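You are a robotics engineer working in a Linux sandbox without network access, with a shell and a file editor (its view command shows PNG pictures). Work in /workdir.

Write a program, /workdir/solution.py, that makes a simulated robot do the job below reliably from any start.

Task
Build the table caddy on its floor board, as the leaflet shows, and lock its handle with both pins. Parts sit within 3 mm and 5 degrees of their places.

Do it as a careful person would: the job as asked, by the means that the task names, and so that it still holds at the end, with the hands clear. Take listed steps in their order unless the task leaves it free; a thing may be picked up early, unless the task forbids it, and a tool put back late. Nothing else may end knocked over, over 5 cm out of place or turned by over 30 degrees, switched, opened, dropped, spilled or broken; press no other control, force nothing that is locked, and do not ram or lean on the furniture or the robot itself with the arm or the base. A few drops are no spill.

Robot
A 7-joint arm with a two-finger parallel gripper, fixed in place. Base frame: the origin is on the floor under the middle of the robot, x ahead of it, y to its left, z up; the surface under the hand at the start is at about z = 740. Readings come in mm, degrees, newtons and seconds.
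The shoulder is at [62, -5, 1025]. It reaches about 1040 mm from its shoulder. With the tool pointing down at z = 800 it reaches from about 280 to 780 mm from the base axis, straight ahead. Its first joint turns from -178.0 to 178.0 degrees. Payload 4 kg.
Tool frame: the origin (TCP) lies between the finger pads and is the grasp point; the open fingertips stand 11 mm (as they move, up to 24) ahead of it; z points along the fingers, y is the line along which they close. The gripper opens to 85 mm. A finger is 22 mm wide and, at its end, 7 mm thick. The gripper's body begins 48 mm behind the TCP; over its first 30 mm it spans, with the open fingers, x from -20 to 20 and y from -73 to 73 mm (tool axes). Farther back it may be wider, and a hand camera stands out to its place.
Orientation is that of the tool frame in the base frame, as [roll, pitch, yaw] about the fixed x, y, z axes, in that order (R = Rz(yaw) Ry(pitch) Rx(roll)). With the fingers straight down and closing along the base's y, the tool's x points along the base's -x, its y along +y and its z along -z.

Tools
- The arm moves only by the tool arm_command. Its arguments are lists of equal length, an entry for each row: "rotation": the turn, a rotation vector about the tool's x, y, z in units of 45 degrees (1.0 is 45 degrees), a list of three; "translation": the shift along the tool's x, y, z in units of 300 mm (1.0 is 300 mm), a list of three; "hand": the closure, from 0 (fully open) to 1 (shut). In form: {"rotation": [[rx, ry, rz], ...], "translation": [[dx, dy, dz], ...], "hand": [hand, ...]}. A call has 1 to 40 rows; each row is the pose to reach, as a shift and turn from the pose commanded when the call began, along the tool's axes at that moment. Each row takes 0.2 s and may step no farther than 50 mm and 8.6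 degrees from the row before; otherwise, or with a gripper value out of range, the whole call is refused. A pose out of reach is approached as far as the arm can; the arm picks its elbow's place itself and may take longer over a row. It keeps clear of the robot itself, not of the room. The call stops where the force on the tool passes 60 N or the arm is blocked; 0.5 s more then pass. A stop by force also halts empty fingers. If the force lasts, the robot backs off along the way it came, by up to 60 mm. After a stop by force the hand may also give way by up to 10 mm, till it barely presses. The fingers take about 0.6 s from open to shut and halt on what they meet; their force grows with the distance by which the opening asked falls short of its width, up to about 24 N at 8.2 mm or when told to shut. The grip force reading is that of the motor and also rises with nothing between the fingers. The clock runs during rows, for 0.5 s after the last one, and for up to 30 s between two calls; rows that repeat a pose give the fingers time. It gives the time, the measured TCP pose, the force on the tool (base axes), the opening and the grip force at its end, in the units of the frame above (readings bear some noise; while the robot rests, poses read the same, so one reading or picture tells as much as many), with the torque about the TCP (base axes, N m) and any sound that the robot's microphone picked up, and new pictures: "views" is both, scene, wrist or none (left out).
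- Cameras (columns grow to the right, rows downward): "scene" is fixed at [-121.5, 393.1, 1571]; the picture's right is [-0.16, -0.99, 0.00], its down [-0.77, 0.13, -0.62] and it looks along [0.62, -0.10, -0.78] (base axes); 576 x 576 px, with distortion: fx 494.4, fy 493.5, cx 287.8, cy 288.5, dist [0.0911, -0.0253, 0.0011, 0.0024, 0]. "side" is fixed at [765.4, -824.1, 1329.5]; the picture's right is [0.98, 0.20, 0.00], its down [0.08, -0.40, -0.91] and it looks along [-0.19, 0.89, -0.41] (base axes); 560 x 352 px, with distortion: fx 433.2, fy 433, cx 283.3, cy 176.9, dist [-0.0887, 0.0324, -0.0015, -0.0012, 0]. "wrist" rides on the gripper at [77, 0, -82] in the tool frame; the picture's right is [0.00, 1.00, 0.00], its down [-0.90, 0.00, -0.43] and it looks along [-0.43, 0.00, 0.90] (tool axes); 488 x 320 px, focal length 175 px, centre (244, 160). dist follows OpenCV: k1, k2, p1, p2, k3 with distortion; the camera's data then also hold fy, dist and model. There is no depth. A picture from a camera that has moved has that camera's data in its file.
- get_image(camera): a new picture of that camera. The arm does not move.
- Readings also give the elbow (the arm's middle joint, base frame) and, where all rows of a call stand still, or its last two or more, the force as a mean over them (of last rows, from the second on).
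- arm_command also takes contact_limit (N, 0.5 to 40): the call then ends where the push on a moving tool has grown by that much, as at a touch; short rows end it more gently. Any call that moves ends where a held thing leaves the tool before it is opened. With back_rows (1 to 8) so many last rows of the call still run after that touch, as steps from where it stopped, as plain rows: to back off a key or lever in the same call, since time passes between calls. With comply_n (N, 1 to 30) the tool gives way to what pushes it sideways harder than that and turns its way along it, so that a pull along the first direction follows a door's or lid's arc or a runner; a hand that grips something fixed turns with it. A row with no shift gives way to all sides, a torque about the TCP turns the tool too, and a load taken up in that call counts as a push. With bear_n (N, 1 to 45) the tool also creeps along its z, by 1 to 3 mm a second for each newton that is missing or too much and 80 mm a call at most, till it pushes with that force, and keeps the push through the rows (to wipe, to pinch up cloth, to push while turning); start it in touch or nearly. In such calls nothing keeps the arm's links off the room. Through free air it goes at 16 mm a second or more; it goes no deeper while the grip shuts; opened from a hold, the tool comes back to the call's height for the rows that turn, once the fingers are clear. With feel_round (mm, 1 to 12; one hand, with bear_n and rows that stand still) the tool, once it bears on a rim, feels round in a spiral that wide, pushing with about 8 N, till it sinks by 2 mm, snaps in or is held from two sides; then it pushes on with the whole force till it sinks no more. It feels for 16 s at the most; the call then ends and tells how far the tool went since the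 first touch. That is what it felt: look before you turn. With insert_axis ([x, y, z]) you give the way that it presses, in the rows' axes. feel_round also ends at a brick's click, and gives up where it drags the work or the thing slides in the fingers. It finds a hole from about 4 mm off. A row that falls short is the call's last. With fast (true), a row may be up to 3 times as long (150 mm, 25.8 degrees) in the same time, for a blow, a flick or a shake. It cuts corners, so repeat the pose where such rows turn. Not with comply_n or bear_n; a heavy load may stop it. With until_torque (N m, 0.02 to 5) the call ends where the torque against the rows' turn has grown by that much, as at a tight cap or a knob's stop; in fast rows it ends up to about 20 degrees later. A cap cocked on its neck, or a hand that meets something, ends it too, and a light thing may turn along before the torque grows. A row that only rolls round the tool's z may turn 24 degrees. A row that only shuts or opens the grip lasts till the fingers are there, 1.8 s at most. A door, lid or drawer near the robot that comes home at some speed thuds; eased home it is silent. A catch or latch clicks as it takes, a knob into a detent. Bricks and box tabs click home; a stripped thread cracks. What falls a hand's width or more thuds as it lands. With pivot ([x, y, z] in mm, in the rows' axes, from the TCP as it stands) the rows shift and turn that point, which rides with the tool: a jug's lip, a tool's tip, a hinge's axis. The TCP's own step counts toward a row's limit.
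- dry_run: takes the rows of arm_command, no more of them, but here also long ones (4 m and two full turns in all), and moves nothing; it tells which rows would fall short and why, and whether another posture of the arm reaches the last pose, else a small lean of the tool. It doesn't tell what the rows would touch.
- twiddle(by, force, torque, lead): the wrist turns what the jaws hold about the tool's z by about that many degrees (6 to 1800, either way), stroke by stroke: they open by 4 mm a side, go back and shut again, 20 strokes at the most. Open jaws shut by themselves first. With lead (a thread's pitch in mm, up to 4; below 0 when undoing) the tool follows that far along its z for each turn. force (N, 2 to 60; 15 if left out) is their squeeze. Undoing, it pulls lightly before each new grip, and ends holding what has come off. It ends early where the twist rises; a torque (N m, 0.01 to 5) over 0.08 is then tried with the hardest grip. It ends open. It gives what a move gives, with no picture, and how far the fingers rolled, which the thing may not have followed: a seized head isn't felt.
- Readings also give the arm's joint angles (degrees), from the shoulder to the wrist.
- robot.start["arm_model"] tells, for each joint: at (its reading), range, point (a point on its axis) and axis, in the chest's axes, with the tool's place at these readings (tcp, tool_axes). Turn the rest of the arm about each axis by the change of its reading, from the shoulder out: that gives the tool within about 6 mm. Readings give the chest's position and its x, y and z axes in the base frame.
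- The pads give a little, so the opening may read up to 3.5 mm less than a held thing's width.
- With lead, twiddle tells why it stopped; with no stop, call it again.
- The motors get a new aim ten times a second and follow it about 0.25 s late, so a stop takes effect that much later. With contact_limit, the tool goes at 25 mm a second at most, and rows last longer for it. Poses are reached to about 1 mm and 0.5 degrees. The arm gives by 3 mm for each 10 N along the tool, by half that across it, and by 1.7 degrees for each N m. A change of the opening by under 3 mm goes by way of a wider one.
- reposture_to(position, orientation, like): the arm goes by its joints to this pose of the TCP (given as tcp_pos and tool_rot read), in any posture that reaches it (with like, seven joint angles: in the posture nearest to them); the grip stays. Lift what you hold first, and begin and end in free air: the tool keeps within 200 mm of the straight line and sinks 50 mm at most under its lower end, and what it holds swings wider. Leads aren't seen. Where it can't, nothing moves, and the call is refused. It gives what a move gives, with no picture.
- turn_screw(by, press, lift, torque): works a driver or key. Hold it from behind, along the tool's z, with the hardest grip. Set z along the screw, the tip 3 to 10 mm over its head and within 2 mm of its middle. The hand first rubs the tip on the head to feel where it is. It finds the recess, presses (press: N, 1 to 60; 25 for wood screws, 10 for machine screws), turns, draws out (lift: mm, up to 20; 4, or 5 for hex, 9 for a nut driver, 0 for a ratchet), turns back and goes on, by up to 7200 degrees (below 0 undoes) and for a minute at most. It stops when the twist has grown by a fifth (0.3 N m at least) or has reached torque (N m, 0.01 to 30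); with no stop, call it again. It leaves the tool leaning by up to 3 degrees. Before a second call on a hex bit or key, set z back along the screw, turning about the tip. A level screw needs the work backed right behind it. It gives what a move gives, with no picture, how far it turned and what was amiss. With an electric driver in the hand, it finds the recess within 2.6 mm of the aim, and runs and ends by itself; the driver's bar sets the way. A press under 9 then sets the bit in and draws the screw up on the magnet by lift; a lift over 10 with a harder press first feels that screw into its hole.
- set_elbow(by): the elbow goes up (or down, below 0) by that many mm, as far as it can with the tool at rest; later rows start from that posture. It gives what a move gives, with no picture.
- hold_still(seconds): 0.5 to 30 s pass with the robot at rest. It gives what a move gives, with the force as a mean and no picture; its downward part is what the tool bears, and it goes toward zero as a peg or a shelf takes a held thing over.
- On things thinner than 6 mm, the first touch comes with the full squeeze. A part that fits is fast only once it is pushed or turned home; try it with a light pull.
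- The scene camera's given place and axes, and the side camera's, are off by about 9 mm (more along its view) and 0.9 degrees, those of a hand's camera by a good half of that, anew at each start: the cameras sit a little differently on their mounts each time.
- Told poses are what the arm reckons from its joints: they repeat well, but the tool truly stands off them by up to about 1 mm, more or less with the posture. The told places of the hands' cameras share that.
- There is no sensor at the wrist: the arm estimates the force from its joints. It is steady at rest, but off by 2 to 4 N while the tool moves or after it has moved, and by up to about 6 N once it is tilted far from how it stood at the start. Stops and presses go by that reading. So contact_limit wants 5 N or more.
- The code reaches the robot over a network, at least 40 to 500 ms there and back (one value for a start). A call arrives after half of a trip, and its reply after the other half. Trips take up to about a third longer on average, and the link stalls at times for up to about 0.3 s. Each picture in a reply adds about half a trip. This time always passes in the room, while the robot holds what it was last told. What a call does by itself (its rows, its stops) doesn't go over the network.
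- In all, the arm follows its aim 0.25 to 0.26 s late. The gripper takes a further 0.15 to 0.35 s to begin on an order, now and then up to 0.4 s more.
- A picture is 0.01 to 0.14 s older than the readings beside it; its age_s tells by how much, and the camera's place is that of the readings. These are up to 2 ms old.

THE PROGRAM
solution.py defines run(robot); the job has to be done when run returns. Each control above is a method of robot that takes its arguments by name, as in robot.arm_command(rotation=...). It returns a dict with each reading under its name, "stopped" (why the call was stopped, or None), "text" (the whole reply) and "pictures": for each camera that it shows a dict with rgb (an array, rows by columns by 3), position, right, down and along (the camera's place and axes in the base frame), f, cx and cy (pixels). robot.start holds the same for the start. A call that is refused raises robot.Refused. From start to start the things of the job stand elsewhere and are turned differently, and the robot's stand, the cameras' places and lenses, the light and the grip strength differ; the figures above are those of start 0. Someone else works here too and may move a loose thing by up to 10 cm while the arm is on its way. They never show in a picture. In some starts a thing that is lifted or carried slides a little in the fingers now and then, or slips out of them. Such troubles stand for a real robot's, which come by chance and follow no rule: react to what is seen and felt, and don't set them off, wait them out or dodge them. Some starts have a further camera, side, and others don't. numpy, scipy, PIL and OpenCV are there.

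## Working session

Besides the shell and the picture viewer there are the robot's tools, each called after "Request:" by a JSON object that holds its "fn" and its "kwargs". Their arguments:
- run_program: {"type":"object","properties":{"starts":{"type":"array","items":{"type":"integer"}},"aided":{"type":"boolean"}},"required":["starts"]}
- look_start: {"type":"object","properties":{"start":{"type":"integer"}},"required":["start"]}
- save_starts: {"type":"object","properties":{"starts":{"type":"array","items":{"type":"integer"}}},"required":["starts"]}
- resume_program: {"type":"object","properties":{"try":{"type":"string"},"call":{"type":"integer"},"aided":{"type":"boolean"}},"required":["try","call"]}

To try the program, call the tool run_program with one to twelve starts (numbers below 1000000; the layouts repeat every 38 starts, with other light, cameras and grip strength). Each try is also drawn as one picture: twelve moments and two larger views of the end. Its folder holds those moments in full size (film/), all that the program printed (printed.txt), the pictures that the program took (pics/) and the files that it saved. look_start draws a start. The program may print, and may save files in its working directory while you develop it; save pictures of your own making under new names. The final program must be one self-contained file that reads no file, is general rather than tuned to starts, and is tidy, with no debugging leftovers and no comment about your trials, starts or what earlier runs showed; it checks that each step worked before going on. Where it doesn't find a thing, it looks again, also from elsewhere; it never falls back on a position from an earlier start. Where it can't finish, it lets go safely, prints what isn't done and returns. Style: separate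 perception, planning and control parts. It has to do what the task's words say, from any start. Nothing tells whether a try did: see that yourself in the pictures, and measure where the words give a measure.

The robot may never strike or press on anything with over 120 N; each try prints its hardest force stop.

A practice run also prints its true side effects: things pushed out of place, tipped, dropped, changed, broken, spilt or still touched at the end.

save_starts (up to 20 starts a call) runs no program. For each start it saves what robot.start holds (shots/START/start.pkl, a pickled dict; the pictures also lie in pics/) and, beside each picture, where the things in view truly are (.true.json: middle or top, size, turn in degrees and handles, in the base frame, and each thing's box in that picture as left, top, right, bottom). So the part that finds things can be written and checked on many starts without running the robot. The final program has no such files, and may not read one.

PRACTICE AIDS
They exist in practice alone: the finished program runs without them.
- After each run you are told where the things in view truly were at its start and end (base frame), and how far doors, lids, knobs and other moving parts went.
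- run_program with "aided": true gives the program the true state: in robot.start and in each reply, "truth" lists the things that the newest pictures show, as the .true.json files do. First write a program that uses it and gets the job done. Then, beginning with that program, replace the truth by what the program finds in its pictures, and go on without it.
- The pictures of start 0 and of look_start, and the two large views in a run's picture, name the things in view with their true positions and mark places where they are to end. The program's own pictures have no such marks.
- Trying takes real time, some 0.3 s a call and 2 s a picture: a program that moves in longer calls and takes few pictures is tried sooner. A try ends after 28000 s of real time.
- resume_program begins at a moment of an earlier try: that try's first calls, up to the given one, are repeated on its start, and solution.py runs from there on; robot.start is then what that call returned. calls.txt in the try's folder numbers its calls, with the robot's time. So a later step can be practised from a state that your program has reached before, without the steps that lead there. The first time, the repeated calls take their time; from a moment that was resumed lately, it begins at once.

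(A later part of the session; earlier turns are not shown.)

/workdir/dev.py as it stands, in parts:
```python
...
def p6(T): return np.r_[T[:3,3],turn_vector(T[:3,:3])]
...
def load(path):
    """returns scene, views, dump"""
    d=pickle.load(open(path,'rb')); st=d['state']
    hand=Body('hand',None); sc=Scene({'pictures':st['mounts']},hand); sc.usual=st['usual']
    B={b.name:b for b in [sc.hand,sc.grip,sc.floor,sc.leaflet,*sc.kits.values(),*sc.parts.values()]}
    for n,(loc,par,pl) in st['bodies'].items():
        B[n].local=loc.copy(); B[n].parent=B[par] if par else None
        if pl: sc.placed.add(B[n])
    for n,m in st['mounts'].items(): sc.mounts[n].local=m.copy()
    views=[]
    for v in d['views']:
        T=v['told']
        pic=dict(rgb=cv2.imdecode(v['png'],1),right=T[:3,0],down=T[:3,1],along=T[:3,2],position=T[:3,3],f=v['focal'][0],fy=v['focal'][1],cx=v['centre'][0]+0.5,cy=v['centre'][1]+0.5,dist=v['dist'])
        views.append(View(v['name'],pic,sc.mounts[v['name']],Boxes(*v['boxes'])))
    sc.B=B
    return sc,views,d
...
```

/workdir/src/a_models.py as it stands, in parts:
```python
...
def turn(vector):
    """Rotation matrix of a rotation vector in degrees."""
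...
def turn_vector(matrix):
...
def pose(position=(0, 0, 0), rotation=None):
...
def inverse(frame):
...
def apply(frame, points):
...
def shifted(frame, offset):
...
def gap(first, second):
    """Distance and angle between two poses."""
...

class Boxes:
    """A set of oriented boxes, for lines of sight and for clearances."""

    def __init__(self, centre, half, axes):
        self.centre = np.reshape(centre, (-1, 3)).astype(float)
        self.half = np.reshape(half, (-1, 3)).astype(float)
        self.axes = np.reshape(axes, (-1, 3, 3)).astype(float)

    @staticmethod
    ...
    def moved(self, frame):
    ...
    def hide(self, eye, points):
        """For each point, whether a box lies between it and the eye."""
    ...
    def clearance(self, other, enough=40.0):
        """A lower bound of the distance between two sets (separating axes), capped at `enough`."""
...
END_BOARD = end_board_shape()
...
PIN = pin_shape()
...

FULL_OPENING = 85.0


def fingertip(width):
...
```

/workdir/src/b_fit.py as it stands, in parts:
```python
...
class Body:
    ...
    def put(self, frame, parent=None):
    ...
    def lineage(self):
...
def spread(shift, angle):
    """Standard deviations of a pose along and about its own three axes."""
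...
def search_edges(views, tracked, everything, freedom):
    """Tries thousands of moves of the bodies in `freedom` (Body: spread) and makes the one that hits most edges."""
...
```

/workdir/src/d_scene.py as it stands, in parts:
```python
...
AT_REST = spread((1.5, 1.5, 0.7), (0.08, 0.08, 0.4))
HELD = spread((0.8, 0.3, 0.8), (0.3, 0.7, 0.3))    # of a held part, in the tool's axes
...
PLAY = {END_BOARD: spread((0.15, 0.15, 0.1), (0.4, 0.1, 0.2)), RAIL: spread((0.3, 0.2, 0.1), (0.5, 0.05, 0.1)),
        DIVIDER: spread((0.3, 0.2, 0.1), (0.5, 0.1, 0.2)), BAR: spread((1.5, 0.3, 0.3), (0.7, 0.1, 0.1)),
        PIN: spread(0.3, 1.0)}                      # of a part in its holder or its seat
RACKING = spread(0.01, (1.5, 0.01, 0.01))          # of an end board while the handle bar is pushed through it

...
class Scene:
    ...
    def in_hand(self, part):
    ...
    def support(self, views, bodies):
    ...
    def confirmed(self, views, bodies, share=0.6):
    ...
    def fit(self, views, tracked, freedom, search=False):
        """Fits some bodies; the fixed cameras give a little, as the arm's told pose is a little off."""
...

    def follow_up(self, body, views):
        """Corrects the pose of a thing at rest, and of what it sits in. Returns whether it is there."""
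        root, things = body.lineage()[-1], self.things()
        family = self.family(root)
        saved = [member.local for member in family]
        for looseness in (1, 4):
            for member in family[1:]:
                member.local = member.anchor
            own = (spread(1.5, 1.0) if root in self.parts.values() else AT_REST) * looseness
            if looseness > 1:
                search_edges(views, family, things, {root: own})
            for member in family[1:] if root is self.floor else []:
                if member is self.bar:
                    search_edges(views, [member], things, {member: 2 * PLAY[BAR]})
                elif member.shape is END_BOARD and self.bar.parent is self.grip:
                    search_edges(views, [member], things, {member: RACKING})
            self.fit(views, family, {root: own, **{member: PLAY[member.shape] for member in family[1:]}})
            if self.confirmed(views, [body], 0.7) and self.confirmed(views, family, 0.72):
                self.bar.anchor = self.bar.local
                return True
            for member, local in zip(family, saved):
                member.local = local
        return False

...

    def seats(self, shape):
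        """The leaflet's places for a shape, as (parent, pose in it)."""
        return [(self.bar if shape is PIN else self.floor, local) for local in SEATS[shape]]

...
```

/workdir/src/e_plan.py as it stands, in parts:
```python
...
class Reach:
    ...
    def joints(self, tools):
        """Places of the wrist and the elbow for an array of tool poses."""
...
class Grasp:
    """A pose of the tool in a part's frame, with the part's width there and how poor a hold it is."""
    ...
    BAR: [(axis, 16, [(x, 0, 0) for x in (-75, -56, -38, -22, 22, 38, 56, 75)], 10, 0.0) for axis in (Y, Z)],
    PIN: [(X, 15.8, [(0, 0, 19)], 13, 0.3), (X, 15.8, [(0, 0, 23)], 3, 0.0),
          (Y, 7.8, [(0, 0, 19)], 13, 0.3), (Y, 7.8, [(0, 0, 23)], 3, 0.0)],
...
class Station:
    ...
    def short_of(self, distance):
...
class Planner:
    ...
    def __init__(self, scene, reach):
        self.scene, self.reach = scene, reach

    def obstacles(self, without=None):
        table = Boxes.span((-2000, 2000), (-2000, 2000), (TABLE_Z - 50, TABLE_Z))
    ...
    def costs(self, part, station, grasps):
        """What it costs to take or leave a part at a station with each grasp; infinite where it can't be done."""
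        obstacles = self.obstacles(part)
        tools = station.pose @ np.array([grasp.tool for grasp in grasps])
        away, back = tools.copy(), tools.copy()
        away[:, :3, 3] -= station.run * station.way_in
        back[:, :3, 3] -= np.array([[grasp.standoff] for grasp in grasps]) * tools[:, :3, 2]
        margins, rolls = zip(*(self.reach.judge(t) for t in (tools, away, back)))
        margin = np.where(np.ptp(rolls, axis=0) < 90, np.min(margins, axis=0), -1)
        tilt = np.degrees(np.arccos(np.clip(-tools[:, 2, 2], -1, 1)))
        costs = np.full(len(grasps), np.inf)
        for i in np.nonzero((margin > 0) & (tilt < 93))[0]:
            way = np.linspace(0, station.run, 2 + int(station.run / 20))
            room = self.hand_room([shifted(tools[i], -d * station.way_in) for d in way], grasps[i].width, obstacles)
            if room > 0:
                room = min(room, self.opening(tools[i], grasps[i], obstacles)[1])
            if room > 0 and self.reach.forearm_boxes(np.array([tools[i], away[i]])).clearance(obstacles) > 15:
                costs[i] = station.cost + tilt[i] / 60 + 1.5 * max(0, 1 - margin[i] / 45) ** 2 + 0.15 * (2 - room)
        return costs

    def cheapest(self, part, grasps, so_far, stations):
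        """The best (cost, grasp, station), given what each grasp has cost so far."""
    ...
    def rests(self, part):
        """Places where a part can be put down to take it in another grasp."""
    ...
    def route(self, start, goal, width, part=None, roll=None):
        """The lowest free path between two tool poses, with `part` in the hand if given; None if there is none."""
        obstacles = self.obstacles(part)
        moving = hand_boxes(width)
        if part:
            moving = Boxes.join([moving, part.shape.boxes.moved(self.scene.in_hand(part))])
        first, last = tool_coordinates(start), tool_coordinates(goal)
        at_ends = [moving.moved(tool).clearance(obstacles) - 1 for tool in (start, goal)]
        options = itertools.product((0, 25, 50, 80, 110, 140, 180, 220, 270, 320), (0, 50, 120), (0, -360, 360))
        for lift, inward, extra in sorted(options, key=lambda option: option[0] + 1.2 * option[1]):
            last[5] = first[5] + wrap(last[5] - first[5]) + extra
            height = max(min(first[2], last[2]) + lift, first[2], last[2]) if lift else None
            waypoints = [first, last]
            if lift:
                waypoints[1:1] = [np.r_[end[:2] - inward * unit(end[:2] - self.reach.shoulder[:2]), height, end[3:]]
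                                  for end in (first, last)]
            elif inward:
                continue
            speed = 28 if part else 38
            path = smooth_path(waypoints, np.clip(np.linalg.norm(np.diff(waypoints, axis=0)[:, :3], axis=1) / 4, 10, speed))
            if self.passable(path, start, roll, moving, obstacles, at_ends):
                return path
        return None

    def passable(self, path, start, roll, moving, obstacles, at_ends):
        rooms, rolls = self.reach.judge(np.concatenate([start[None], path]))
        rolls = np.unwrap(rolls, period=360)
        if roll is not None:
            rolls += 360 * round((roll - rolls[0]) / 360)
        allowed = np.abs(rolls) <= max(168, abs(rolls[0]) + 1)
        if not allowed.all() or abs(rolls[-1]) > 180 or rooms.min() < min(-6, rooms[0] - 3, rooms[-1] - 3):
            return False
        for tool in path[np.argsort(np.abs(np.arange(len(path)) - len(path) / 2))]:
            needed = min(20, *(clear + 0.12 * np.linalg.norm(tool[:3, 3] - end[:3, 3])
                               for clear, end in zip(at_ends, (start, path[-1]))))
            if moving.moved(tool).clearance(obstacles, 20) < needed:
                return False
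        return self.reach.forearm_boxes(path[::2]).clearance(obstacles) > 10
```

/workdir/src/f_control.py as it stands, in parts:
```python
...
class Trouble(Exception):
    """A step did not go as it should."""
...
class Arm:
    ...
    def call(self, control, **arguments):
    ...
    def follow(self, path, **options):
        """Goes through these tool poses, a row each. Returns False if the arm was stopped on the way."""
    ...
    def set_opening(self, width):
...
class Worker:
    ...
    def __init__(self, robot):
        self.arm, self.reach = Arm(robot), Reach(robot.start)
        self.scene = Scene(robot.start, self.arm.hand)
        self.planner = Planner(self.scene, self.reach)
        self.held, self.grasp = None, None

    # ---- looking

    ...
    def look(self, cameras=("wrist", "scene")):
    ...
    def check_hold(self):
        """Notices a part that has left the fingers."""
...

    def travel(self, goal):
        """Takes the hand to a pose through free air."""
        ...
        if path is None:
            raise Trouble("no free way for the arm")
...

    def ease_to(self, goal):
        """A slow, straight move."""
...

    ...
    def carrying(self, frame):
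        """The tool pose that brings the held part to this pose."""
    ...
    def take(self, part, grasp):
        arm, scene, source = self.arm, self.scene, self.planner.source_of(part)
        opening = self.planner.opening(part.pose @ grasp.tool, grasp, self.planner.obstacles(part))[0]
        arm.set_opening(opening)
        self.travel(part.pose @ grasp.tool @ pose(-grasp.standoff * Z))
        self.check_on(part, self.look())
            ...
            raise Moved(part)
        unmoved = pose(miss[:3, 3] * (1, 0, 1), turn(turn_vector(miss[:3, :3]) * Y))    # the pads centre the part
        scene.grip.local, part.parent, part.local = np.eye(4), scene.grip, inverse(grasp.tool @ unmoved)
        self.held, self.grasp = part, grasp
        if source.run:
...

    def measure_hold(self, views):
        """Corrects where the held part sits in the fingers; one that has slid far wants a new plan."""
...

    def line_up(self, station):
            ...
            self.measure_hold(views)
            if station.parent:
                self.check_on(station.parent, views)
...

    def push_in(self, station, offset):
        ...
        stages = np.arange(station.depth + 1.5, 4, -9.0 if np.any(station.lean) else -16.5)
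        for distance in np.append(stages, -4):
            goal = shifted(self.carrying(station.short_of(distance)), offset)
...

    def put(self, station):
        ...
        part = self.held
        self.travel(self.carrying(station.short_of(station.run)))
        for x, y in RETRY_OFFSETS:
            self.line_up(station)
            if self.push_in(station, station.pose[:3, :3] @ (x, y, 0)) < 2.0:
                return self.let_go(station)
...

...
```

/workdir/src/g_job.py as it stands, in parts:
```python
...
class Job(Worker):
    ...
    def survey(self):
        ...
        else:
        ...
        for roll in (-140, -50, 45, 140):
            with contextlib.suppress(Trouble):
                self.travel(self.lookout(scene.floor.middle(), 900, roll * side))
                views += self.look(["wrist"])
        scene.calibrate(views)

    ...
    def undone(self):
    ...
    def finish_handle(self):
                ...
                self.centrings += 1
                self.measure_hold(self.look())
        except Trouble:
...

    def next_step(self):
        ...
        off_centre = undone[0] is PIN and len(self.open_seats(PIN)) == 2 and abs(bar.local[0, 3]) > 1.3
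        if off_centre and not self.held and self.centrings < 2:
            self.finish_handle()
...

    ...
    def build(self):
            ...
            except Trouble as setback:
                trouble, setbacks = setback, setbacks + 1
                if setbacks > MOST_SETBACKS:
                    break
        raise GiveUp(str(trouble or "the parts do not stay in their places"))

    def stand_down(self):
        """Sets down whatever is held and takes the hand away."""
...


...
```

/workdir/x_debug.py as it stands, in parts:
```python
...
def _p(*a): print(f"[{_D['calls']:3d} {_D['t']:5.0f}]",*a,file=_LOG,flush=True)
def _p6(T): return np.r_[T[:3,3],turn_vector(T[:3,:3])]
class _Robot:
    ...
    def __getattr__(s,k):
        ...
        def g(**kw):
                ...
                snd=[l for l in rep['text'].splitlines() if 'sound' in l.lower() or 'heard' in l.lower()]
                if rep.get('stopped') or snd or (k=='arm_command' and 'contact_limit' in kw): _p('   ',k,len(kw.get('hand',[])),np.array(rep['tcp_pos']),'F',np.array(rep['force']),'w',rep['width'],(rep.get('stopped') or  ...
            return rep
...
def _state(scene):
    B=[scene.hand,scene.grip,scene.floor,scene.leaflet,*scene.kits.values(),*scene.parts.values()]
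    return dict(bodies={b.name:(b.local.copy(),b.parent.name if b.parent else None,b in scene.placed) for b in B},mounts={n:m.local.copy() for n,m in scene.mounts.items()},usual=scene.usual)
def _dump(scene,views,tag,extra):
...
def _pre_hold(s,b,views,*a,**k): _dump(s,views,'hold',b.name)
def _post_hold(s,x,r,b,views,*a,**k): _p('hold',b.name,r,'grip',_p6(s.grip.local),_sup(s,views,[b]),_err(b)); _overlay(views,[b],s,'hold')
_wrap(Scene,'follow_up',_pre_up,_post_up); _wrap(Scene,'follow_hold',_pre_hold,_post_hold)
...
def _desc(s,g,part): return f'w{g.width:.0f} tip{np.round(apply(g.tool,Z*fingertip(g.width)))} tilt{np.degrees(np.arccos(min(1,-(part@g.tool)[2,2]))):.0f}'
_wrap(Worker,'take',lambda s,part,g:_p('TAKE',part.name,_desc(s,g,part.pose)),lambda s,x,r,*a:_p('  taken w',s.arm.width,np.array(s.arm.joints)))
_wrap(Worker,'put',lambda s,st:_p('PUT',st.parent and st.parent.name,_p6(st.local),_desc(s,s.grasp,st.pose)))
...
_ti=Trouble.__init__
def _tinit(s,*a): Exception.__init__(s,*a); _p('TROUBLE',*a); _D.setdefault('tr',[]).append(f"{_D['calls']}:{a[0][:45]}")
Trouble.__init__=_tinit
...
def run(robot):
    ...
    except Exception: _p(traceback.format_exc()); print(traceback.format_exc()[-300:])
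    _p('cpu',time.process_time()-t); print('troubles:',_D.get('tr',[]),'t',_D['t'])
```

```bash
cd /workdir && cat > ed.py <<'EOF'
def sub(path,old,new,count=1):
    path={'A':'src/a_models.py','B':'src/b_fit.py','C':'src/c_find.py','D':'src/d_scene.py','E':'src/e_plan.py','F':'src/f_control.py','G':'src/g_job.py'}.get(path,path)
    s=open(path).read(); assert s.count(old)>=1,(path,old); open(path,'w').write(s.replace(old,new,count))
def between(path,a,b,new):
    path={'A':'src/a_models.py','B':'src/b_fit.py','C':'src/c_find.py','D':'src/d_scene.py','E':'src/e_plan.py','F':'src/f_control.py','G':'src/g_job.py'}.get(path,path)
    s=open(path).read(); i=s.index(a); j=s.index(b,i); open(path,'w').write(s[:i]+new+s[j:])
EOF
python - <<'EOF'
from ed import *
sub('A','''class Boxes:''','''def in_pad_plane(change):
    """What is left of a change of pose, in the tool's axes, once flat pads have closed on the thing."""
    return pose(change[:3, 3] * (1, 0, 1), turn(turn_vector(change[:3, :3]) * Y))


class Boxes:''')
sub('A','''FULL_OPENING = 85.0
''','''FULL_OPENING = 85.0
HAND_CAMERA = np.array([77.0, 0.0, -82.0])
''')
between('D','HELD = ','PLAY = ','''HELD = spread((0.6, 0.4, 0.8), (0.3, 0.6, 0.3))    # of a held part: y between the pads, z downward
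SLID = spread((3, 0.4, 6), (0.3, 4, 0.3))
PIN_SLID = spread((0.6, 0.4, 6), (0.3, 0.8, 0.3))  # a pin is too small to show more than how low it hangs
''')
sub('D','''RACKING = ''','''HALF_THREADED = spread((3, 0.5, 1.5), (0.7, 2, 1))
RACKING = ''')
between('D','    def follow_up(','    def seats(','''    def play(self, part):
        return HALF_THREADED if part is self.bar and abs(part.local[0, 3]) > 25 else PLAY[part.shape]

    def follow_up(self, body, views):
        """Corrects the pose of a thing at rest, and of what it sits in. Returns whether it is there."""
        root, things, bar = body.lineage()[-1], self.things(), self.bar
        family = self.family(root)
        saved = [member.local for member in family]
        for looseness in (1, 4):
            for member in family[1:]:
                member.local = member.anchor
            own = (spread(1.5, 1.0) if root in self.parts.values() else AT_REST) * looseness
            if looseness > 1:
                search_edges(views, family, things, {root: own})
            for member in family[1:] if root is self.floor else []:
                if member is bar:
                    search_edges(views, [bar], things, {bar: self.play(bar)})
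                elif member.shape is END_BOARD and bar.parent is self.grip:
                    search_edges(views, [member], things, {member: RACKING})
            self.fit(views, family, {root: own, **{member: self.play(member) for member in family[1:]}})
            if self.confirmed(views, [body], 0.7) and self.confirmed(views, family, 0.72):
                if bar in family[1:]:
                    bar.anchor = shifted(bar.anchor, (bar.local - bar.anchor)[0, 3] * X)
                return True
            for member, local in zip(family, saved):
                member.local = local
        return False

    def hang(self, part, swing=0.0):
        """Puts a held part back at its anchor in the hand, swung by an angle, and turns the grip's z downward."""
        down = -self.hand.pose[2, :3]
        self.grip.local = pose(rotation=turn(Y * np.degrees(np.arctan2(down[0], down[2]))))
        part.parent, part.local = self.grip, inverse(self.grip.local) @ pose(rotation=turn(Y * swing)) @ part.anchor

    def follow_hold(self, part, views):
        """Corrects where a part sits in the fingers. Returns whether it is there."""
        best = (0.0, None)
        for swing in (0, 10, -10, 20, -20, 30, -30, 42, -42):
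            self.hang(part, swing)
            self.fit(views, [part], {self.grip: PIN_SLID if part.shape is PIN else SLID}, search=True)
            share, tried = self.support(views, [part])
            merit = share * (tried >= 10) - (0.15 if swing else 0)
            if merit > best[0]:
                best = (merit, in_pad_plane(self.in_hand(part) @ inverse(part.anchor)))
            if best[0] > 0.72:
                break
        seen, corners = best[0] > 0.5, apply(part.anchor, part.shape.corners)
        if seen and np.linalg.norm(apply(best[1], corners) - corners, axis=1).max() > 2.5:
            part.anchor = best[1] @ part.anchor
        self.hang(part)
        self.fit(views, [part], {self.grip: HELD})
        return seen

''')
sub('D','BAR: spread((1.5, 0.3, 0.3), (0.7, 0.1, 0.1))','BAR: spread((2.5, 0.3, 0.3), (0.5, 0.1, 0.1))')
between('E','    PIN: [(X','}\n','''    PIN: [(X, 15.8, [(0, 0, 19)], 13, 0.0), (X, 15.8, [(0, 0, 23)], 3, 0.7),
          (Y, 7.8, [(0, 0, 19)], 13, 0.3), (Y, 7.8, [(0, 0, 23)], 3, 0.9)],
''')
sub('E','''        self.scene, self.reach = scene, reach
''','''        self.scene, self.reach = scene, reach
        self.failures = []          # tool poses at which a move has gone wrong
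''')
sub('E','''        costs = np.full(len(grasps), np.inf)
        for i in np.nonzero((margin > 0) & (tilt < 93))[0]:''','''        failed = sum((np.abs(tools - tool)[:, :3] * (60, 60, 60, 1)).max((1, 2)) < 12 for tool in self.failures)
        extra = station.cost + tilt / 60 + 1.5 * np.maximum(0, 1 - margin / 45) ** 2 + 0.5 * failed
        costs = np.full(len(grasps), np.inf)
        for i in np.nonzero((margin > 0) & (tilt < 93) & (failed < 4))[0]:''')
sub('E','''                costs[i] = station.cost + tilt[i] / 60 + 1.5 * max(0, 1 - margin[i] / 45) ** 2 + 0.15 * (2 - room)
''','''                blind = obstacles.hide(apply(away[i], HAND_CAMERA), station.pose[None, :3, 3] + Z)[0]
                costs[i] = extra[i] + 0.15 * (2 - room) + 0.4 * blind
''')
sub('E','''        for lift, inward, extra in sorted(options, key=lambda option: option[0] + 1.2 * option[1]):''','''        options = sorted(options, key=lambda option: option[0] + 1.2 * option[1])
        for margin, (lift, inward, extra) in itertools.product((20, 6), options):''')
sub('E','''self.passable(path, start, roll, moving, obstacles, at_ends):''','''self.passable(path, start, roll, moving, obstacles, at_ends, margin):''')
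sub('E','''    def passable(self, path, start, roll, moving, obstacles, at_ends):
''','''    def passable(self, path, start, roll, moving, obstacles, at_ends, margin):
        """Whether the arm can follow a path with a margin that may shrink toward its ends."""
''')
sub('E','''            needed = min(20, *(clear + 0.12 * np.linalg.norm(tool[:3, 3] - end[:3, 3])
                               for clear, end in zip(at_ends, (start, path[-1]))))
            if moving.moved(tool).clearance(obstacles, 20) < needed:''','''            needed = min(margin, *(clear + margin * np.linalg.norm((tool - end)[:3, 3] * (0.006, 0.006, 0.001))
                                   for clear, end in zip(at_ends, (start, path[-1]))))
            if moving.moved(tool).clearance(obstacles, margin) < needed:''')
sub('E',"at_ends = [moving.moved(tool).clearance(obstacles) - 1 for","at_ends = [moving.moved(tool).clearance(obstacles) - 1.5 for")
sub('F','''        self.held, self.grasp = None, None
''','''        self.held, self.grasp = None, None
        self.aim = np.eye(4)        # the tool pose at which the present move is to take or leave a part
''')
between('F','    def travel(','    def ease_to','''    def raise_elbow(self):
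        """The arm lets its elbow drift aside, while the planner reckons with it up."""
        sag = self.reach.joints(self.arm.pose[None])[1][0, 2] - self.arm.elbow[2]
        if sag > 20:
            self.arm.call("set_elbow", by=sag)
            self.check_hold()

    def travel(self, goal):
        """Takes the hand to a pose through free air."""
        for _ in range(2):
            path = self.planner.route(self.arm.pose, goal, round(self.arm.width), self.held, self.arm.joints[6])
            if path is None:
                raise Trouble("no free way for the arm")
            self.arm.follow(path)
            self.check_hold()
            if self.arm.stopped:
                break
            self.raise_elbow()
            distance, angle = gap(self.arm.pose, goal)
            if distance < 8 and angle < 4:
                return
        raise Trouble(f"the arm did not get through ({self.arm.stopped or 'out of reach'})")

''')
sub('F','''        opening = self.planner.opening(part.pose @ grasp.tool, grasp, self.planner.obstacles(part))[0]
        arm.set_opening(opening)
        self.travel(part.pose @ grasp.tool @ pose(-grasp.standoff * Z))''','''        self.aim = part.pose @ grasp.tool
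        opening = self.planner.opening(self.aim, grasp, self.planner.obstacles(part))[0]
        arm.set_opening(opening)
        self.travel(self.aim @ pose(-grasp.standoff * Z))''')
between('F','        unmoved = ','        self.held, self.grasp = part','''        part.anchor = inverse(grasp.tool @ in_pad_plane(miss))
        scene.hang(part)
''')
between('F','    def measure_hold','            if station.parent:','''    def measure_hold(self, station, views):
        """Corrects where the held part sits in the fingers, and makes sure that it can still get to its station."""
        part = self.held
        if not self.scene.follow_hold(part, views):
            raise Trouble(f"the {part.name} is not seen where it should be in the fingers")
        distance, angle = gap(inverse(part.anchor), self.grasp.tool)
        if distance > 3 or angle > 3:
            self.grasp = Grasp(part.shape, inverse(part.anchor), self.grasp.width)
            if np.isinf(self.planner.costs(part, station, [self.grasp])[0]):
                raise Trouble(f"the {part.name} has slid too far in the fingers")

    def hover(self, station):
        """Carries the held part to where its way into a station begins."""
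        self.aim = self.carrying(station.pose)
        self.travel(self.carrying(station.short_of(station.run)))

    def line_up(self, station):
        """Measures the held part and its station, and brings the part to just before the way in."""
        for _ in range(4):
            views = self.look()
            self.measure_hold(station, views)
''')
sub('F',"np.append(stages, -4)","np.append(stages, -6)")
sub('F','''        self.travel(self.carrying(station.short_of(station.run)))
        for x, y''','''        self.hover(station)
        for x, y''')
sub('F',"(x, y, 0)) < 2.0:","(x, y, 0)) < (5.0 if part.shape is PIN else 2.5):")
sub('G','''        self.travel(self.carrying(station.short_of(station.run)))
''','''        self.hover(station)
''')
sub('G',"self.measure_hold(self.look())","self.measure_hold(home, self.look())")
sub('G','''        if off_centre and not self.held and self.centrings < 2:''','''        if self.held and self.held.shape is not undone[0]:
            self.set_down()
        elif off_centre and not self.held and self.centrings < 2:''')
sub('G','''                trouble, setbacks = setback, setbacks + 1
''','''                trouble, setbacks = setback, setbacks + 1
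                self.planner.failures.append(self.aim)
''')
between('G','    def stand_down','        with contextlib.suppress(Trouble):\n            if self.held:\n                self.feel_to','''    def set_down(self):
        """Puts the held part into a holder or onto the table."""
        rest = self.planner.cheapest(self.held, [self.grasp], np.zeros(1), self.planner.rests(self.held))[2]
        if rest is None:
            raise Trouble(f"no place to set the {self.held.name} down")
        self.put(rest)

    def stand_down(self):
        """Sets down whatever is held and takes the hand away."""
        with contextlib.suppress(Trouble):
            if self.held:
                self.set_down()
''')
s=open('x_debug.py').read()
s=s.replace("'grip',_p6(s.grip.local)","'slid',_p6(s.in_hand(b)@inverse(_D['anchor']))").replace("lambda s,x,r,*a:_p('  taken w',s.arm.width,np.array(s.arm.joints))","lambda s,x,r,*a:(_D.update(anchor=s.held.anchor),_p('  taken w',s.arm.width,np.array(s.arm.joints)))")
s=s.replace("b in scene.placed) for b in B},","b in scene.placed) for b in B},anchors={b.name:b.anchor for b in B},")
s=s.replace("_D.setdefault('tr',[]).append(f\"{_D['calls']}:{a[0][:45]}\")","_D.setdefault('tr',[]).append(f\"{_D['calls']}:{a[0][4:40]}\")").replace("_D.get('tr',[])","len(_D.get('tr',[])),list(dict.fromkeys(_D.get('tr',[])))[:4]")
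s=s.replace("if rep.get('stopped') or snd or","if rep.get('stopped') or snd or k=='set_elbow' or").replace("(rep.get('stopped') or '')[:70]","(rep.get('stopped') or '')[:45],np.array(rep['joint angles']) if k=='set_elbow' else ''")
open('x_debug.py','w').write(s)
sub('dev.py',"        if pl: sc.placed.add(B[n])\n","        if pl: sc.placed.add(B[n])\n        B[n].anchor=st.get('anchors',{}).get(n,B[n].local)\n")
EOF
python build.py x_debug.py && cat > t14.py <<'EOF'
exec(open('dev.py').read())
for run,f in (('009_start0','d276_hold'),('009_start24','d049_hold'),('009_start2','d074_hold')):
    sc,views,d=load(f'runs/{run}/{f}.pkl'); b=sc.B[d['extra']]; b.anchor=sc.in_hand(b); a=b.anchor
    print(sc.follow_hold(b,views),p6(sc.in_hand(b)@inverse(a)),[sc.support([v],[b]) for v in views])
EOF
python t14.py
```

```text
1936 lines
True [0.53 0.25 0.54 0.05 0.53 0.03] [(np.float64(0.5721343994140625), np.int64(25)), (np.float64(0.7777777777777778), np.int64(9))]
True [-1.2   0.23  5.22 -0.18  0.49  0.03] [(np.float64(0.8608791517174762), np.int64(92)), (np.float64(0.9639850561169611), np.int64(69))]
True [-0.91 -0.27  7.88 -0.05 -0.09 -0.2 ] [(np.float64(0.9277073874402402), np.int64(67)), (np.float64(0.967741935483871), np.int64(62))]
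```

Request:
{"fn": "run_program", "kwargs": {"starts": [0,24,2,1,3,4], "aided": true}}

```text
start 0: the program ran to its end; ended at 613 s after 382 calls; force stops 0; side effects: none; picture: runs/010_start0/film.png
truly, at the start (base frame, mm): caddy floor middle [510.0, 331.0, 748.0], turned 70.0 degrees; end board middle [244.0, 601.0, 845.0], turned 51.0 degrees; side rail middle [692.0, 91.0, 767.0], turned 37.0 degrees; end board middle [295.0, 560.0, 845.0], turned 51.0 degrees; side rail middle [727.0, 45.0, 767.0], turned 37.0 degrees; short divider middle [186.0, 480.0, 767.0], turned -39.0 degrees; handle bar middle [686.0, 148.0, 757.0], turned -144.0 degrees; locking pin middle [280.0, 438.0, 779.0], turned -39.0 degrees; locking pin middle [330.0, 500.0, 779.0], turned -39.0 degrees; caddy leaflet middle [683.0, 514.0, 873.0], turned -45.0 degrees; parts board middle [683.0, 103.0, 750.0], turned -53.0 degrees; parts board middle [263.0, 528.0, 757.0], turned -39.0 degrees
truly, at the end (base frame, mm): caddy floor middle [505.0, 325.0, 748.0], turned 72.0 degrees; end board middle [475.0, 235.0, 834.0], turned -18.0 degrees; side rail middle [545.0, 312.0, 798.0], turned 72.0 degrees; end board middle [535.0, 415.0, 834.0], turned -18.0 degrees; side rail middle [465.0, 338.0, 798.0], turned 72.0 degrees; short divider middle [505.0, 325.0, 798.0], turned -18.0 degrees; handle bar middle [505.0, 325.0, 901.0], turned 72.0 degrees; locking pin middle [258.0, 454.0, 768.0], turned 141.0 degrees; locking pin middle [329.0, 498.0, 779.0], turned -38.0 degrees; parts board middle [262.0, 527.0, 757.0], turned -39.0 degrees
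Stopped: no way to bring the pin 1 to its place. Not fitted: both pins.
troubles: 28 ['291:pin 2 has slid too far in the finger', '365:handle bar has shifted', '371:pin 1 has slid too far in the finger', '375:pin 1 has slid too far in the finger'] t 613.3

start 24: the program ran to its end; ended at 753 s after 501 calls; force stops 0; side effects: none; picture: runs/010_start24/film.png
truly, at the start (base frame, mm): caddy floor middle [427.0, 460.0, 748.0], turned 42.0 degrees; end board middle [195.0, 652.0, 845.0], turned 43.0 degrees; side rail middle [666.0, 195.0, 767.0], turned 32.0 degrees; end board middle [240.0, 605.0, 845.0], turned 43.0 degrees; side rail middle [697.0, 146.0, 767.0], turned 32.0 degrees; short divider middle [121.0, 541.0, 767.0], turned -47.0 degrees; handle bar middle [545.0, 278.0, 756.0], turned -112.0 degrees; locking pin middle [208.0, 485.0, 779.0], turned -47.0 degrees; locking pin middle [266.0, 540.0, 779.0], turned -47.0 degrees; parts board middle [204.0, 577.0, 757.0], turned -47.0 degrees
truly, at the end (base frame, mm): caddy floor middle [428.0, 465.0, 748.0], turned 41.0 degrees; end board middle [355.0, 403.0, 834.0], turned 131.0 degrees; side rail middle [455.0, 433.0, 798.0], turned 40.0 degrees; end board middle [500.0, 527.0, 834.0], turned -49.0 degrees; side rail middle [400.0, 497.0, 798.0], turned 41.0 degrees; short divider middle [428.0, 465.0, 798.0], turned 131.0 degrees; handle bar middle [428.0, 465.0, 901.0], turned -139.0 degrees; locking pin middle [208.0, 485.0, 779.0], turned -47.0 degrees; locking pin middle [250.0, 557.0, 776.0], turned 134.0 degrees; parts board middle [204.0, 578.0, 757.0], turned -47.0 degrees
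Stopped: no place to set the pin 2 down. Not fitted: the handle bar, both pins.
troubles: 27 ['166:floor board is not where it was', '180:side rail 2 has slid too far in the ', '383:pin 2 has slid too far in the finger', '484:pin 2 does not go in'] t 752.4

start 2: the program ran to its end; ended at 459 s after 243 calls; force stops 0; side effects: none; picture: runs/010_start2/film.png
truly, at the start (base frame, mm): caddy floor middle [434.0, 400.0, 748.0], turned 29.0 degrees; end board middle [220.0, 629.0, 845.0], turned 40.0 degrees; side rail middle [595.0, 145.0, 767.0], turned 42.0 degrees; end board middle [262.0, 579.0, 845.0], turned 40.0 degrees; side rail middle [633.0, 102.0, 767.0], turned 42.0 degrees; short divider middle [140.0, 522.0, 767.0], turned -50.0 degrees; handle bar middle [516.0, 156.0, 757.0], turned 60.0 degrees; locking pin middle [224.0, 462.0, 779.0], turned -50.0 degrees; locking pin middle [285.0, 514.0, 779.0], turned -50.0 degrees; parts board middle [585.0, 156.0, 750.0], turned -48.0 degrees; parts board middle [224.0, 554.0, 757.0], turned -50.0 degrees
truly, at the end (base frame, mm): caddy floor middle [425.0, 415.0, 748.0], turned 39.0 degrees; end board middle [351.0, 356.0, 834.0], turned -51.0 degrees; side rail middle [399.0, 448.0, 798.0], turned 39.0 degrees; end board middle [500.0, 475.0, 834.0], turned -51.0 degrees; side rail middle [452.0, 382.0, 798.0], turned 39.0 degrees; short divider middle [426.0, 415.0, 798.0], turned -51.0 degrees; handle bar middle [516.0, 156.0, 757.0], turned 60.0 degrees; locking pin middle [224.0, 462.0, 779.0], turned -50.0 degrees; locking pin middle [285.0, 514.0, 779.0], turned -50.0 degrees; caddy leaflet middle [652.0, 550.0, 873.0], turned -44.0 degrees; parts board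 middle [224.0, 554.0, 757.0], turned -50.0 degrees; parts board middle [585.0, 156.0, 750.0], turned -48.0 degrees
Stopped: no way to bring the handle bar to its place. Not fitted: the handle bar, both pins.
troubles: 26 ['155:side rail 2 has slid too far in the ', '186:floor board has shifted', '242:ay to bring the handle bar to its pl'] t 458.5

start 1: the program ran to its end; ended at 321 s after 158 calls; force stops 0; side effects: none; picture: runs/010_start1/film.png
truly, at the start (base frame, mm): caddy floor middle [490.0, 497.0, 748.0], turned -164.0 degrees; end board middle [185.0, 759.0, 845.0], turned 52.0 degrees; side rail middle [640.0, 293.0, 767.0], turned 46.0 degrees; end board middle [236.0, 720.0, 845.0], turned 52.0 degrees; side rail middle [682.0, 253.0, 767.0], turned 46.0 degrees; short divider middle [129.0, 638.0, 767.0], turned -38.0 degrees; handle bar middle [413.0, 310.0, 754.0], turned 150.0 degrees; locking pin middle [223.0, 597.0, 779.0], turned -38.0 degrees; locking pin middle [272.0, 660.0, 779.0], turned -38.0 degrees; parts board middle [629.0, 304.0, 750.0], turned -44.0 degrees
truly, at the end (base frame, mm): caddy floor middle [490.0, 497.0, 748.0], turned -164.0 degrees; end board middle [581.0, 523.0, 834.0], turned 106.0 degrees; side rail middle [652.0, 280.0, 762.0], turned 47.0 degrees; end board middle [398.0, 471.0, 834.0], turned 106.0 degrees; side rail middle [478.0, 537.0, 798.0], turned 16.0 degrees; short divider middle [129.0, 638.0, 767.0], turned -38.0 degrees; handle bar middle [413.0, 310.0, 754.0], turned 150.0 degrees; locking pin middle [223.0, 597.0, 779.0], turned -38.0 degrees; locking pin middle [272.0, 660.0, 779.0], turned -38.0 degrees; caddy leaflet middle [648.0, 691.0, 873.0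], turned -45.0 degrees; parts board middle [629.0, 304.0, 750.0], turned -43.0 degrees; parts board middle [205.0, 687.0, 757.0], turned -38.0 degrees
Stopped: no way to bring the side rail 1 to its place. Not fitted: both side rails, the divider, the handle bar, both pins.
troubles: 26 ['111:side rail 1 is not where it was', '157:ay to bring the side rail 1 to its p'] t 320.6

start 3: the program ran to its end; ended at 327 s after 188 calls; force stops 0; side effects: none; picture: runs/010_start3/film.png
truly, at the start (base frame, mm): caddy floor middle [441.0, 439.0, 748.0], turned -47.0 degrees; end board middle [143.0, 648.0, 845.0], turned 56.0 degrees; side rail middle [628.0, 176.0, 767.0], turned 53.0 degrees; end board middle [197.0, 611.0, 845.0], turned 56.0 degrees; side rail middle [675.0, 141.0, 767.0], turned 53.0 degrees; short divider middle [95.0, 523.0, 767.0], turned -34.0 degrees; handle bar middle [327.0, 297.0, 748.0], turned -71.0 degrees; locking pin middle [192.0, 488.0, 779.0], turned -34.0 degrees; locking pin middle [237.0, 554.0, 779.0], turned -34.0 degrees; parts board middle [168.0, 577.0, 757.0], turned -34.0 degrees
truly, at the end (base frame, mm): caddy floor middle [441.0, 440.0, 748.0], turned -47.0 degrees; end board middle [375.0, 508.0, 834.0], turned 43.0 degrees; side rail middle [411.0, 411.0, 798.0], turned -46.0 degrees; end board middle [506.0, 371.0, 834.0], turned 43.0 degrees; side rail middle [471.0, 468.0, 798.0], turned 134.0 degrees; short divider middle [441.0, 440.0, 798.0], turned -136.0 degrees; handle bar middle [327.0, 297.0, 748.0], turned -71.0 degrees; locking pin middle [192.0, 488.0, 779.0], turned -34.0 degrees; locking pin middle [237.0, 554.0, 779.0], turned -34.0 degrees; caddy leaflet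 middle [607.0, 576.0, 873.0], turned -46.0 degrees; parts board middle [168.0, 577.0, 757.0], turned -34.0 degrees; parts board middle [615.0, 185.0, 750.0], turned -36.0 degrees
Stopped: no way to bring the handle bar to its place. Not fitted: the handle bar, both pins.
troubles: 26 ['187:ay to bring the handle bar to its pl'] t 326.9

start 4: the program ran to its end; ended at 716 s after 428 calls; force stops 0; side effects: none; picture: runs/010_start4/film.png
truly, at the start (base frame, mm): caddy floor middle [386.0, 458.0, 748.0], turned -141.0 degrees; end board middle [147.0, 684.0, 845.0], turned 31.0 degrees; side rail middle [599.0, 185.0, 767.0], turned 64.0 degrees; end board middle [181.0, 628.0, 845.0], turned 31.0 degrees; side rail middle [651.0, 159.0, 767.0], turned 64.0 degrees; short divider middle [51.0, 591.0, 767.0], turned -59.0 degrees; handle bar middle [395.0, 299.0, 748.0], turned 36.0 degrees; locking pin middle [125.0, 518.0, 779.0], turned -59.0 degrees; locking pin middle [193.0, 560.0, 779.0], turned -59.0 degrees; parts board middle [585.0, 191.0, 750.0], turned -26.0 degrees
truly, at the end (base frame, mm): caddy floor middle [386.0, 458.0, 748.0], turned -141.0 degrees; end board middle [312.0, 399.0, 834.0], turned 129.0 degrees; side rail middle [412.0, 425.0, 798.0], turned 39.0 degrees; end board middle [461.0, 517.0, 834.0], turned 129.0 degrees; side rail middle [360.0, 491.0, 798.0], turned 39.0 degrees; short divider middle [386.0, 458.0, 798.0], turned 129.0 degrees; handle bar middle [386.0, 458.0, 901.0], turned -142.0 degrees; locking pin middle [124.0, 517.0, 779.0], turned -59.0 degrees; locking pin middle [303.0, 392.0, 913.0], turned 39.0 degrees; parts board middle [139.0, 609.0, 757.0], turned -59.0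 degrees
Stopped: no way to bring the pin 1 to its place. Not fitted: both pins.
troubles: 26 ['306:arm did not get through (out of reac', '308:arm did not get through (out of reac', '310:arm did not get through (out of reac', '312:arm did not get through (out of reac'] t 716.2
```

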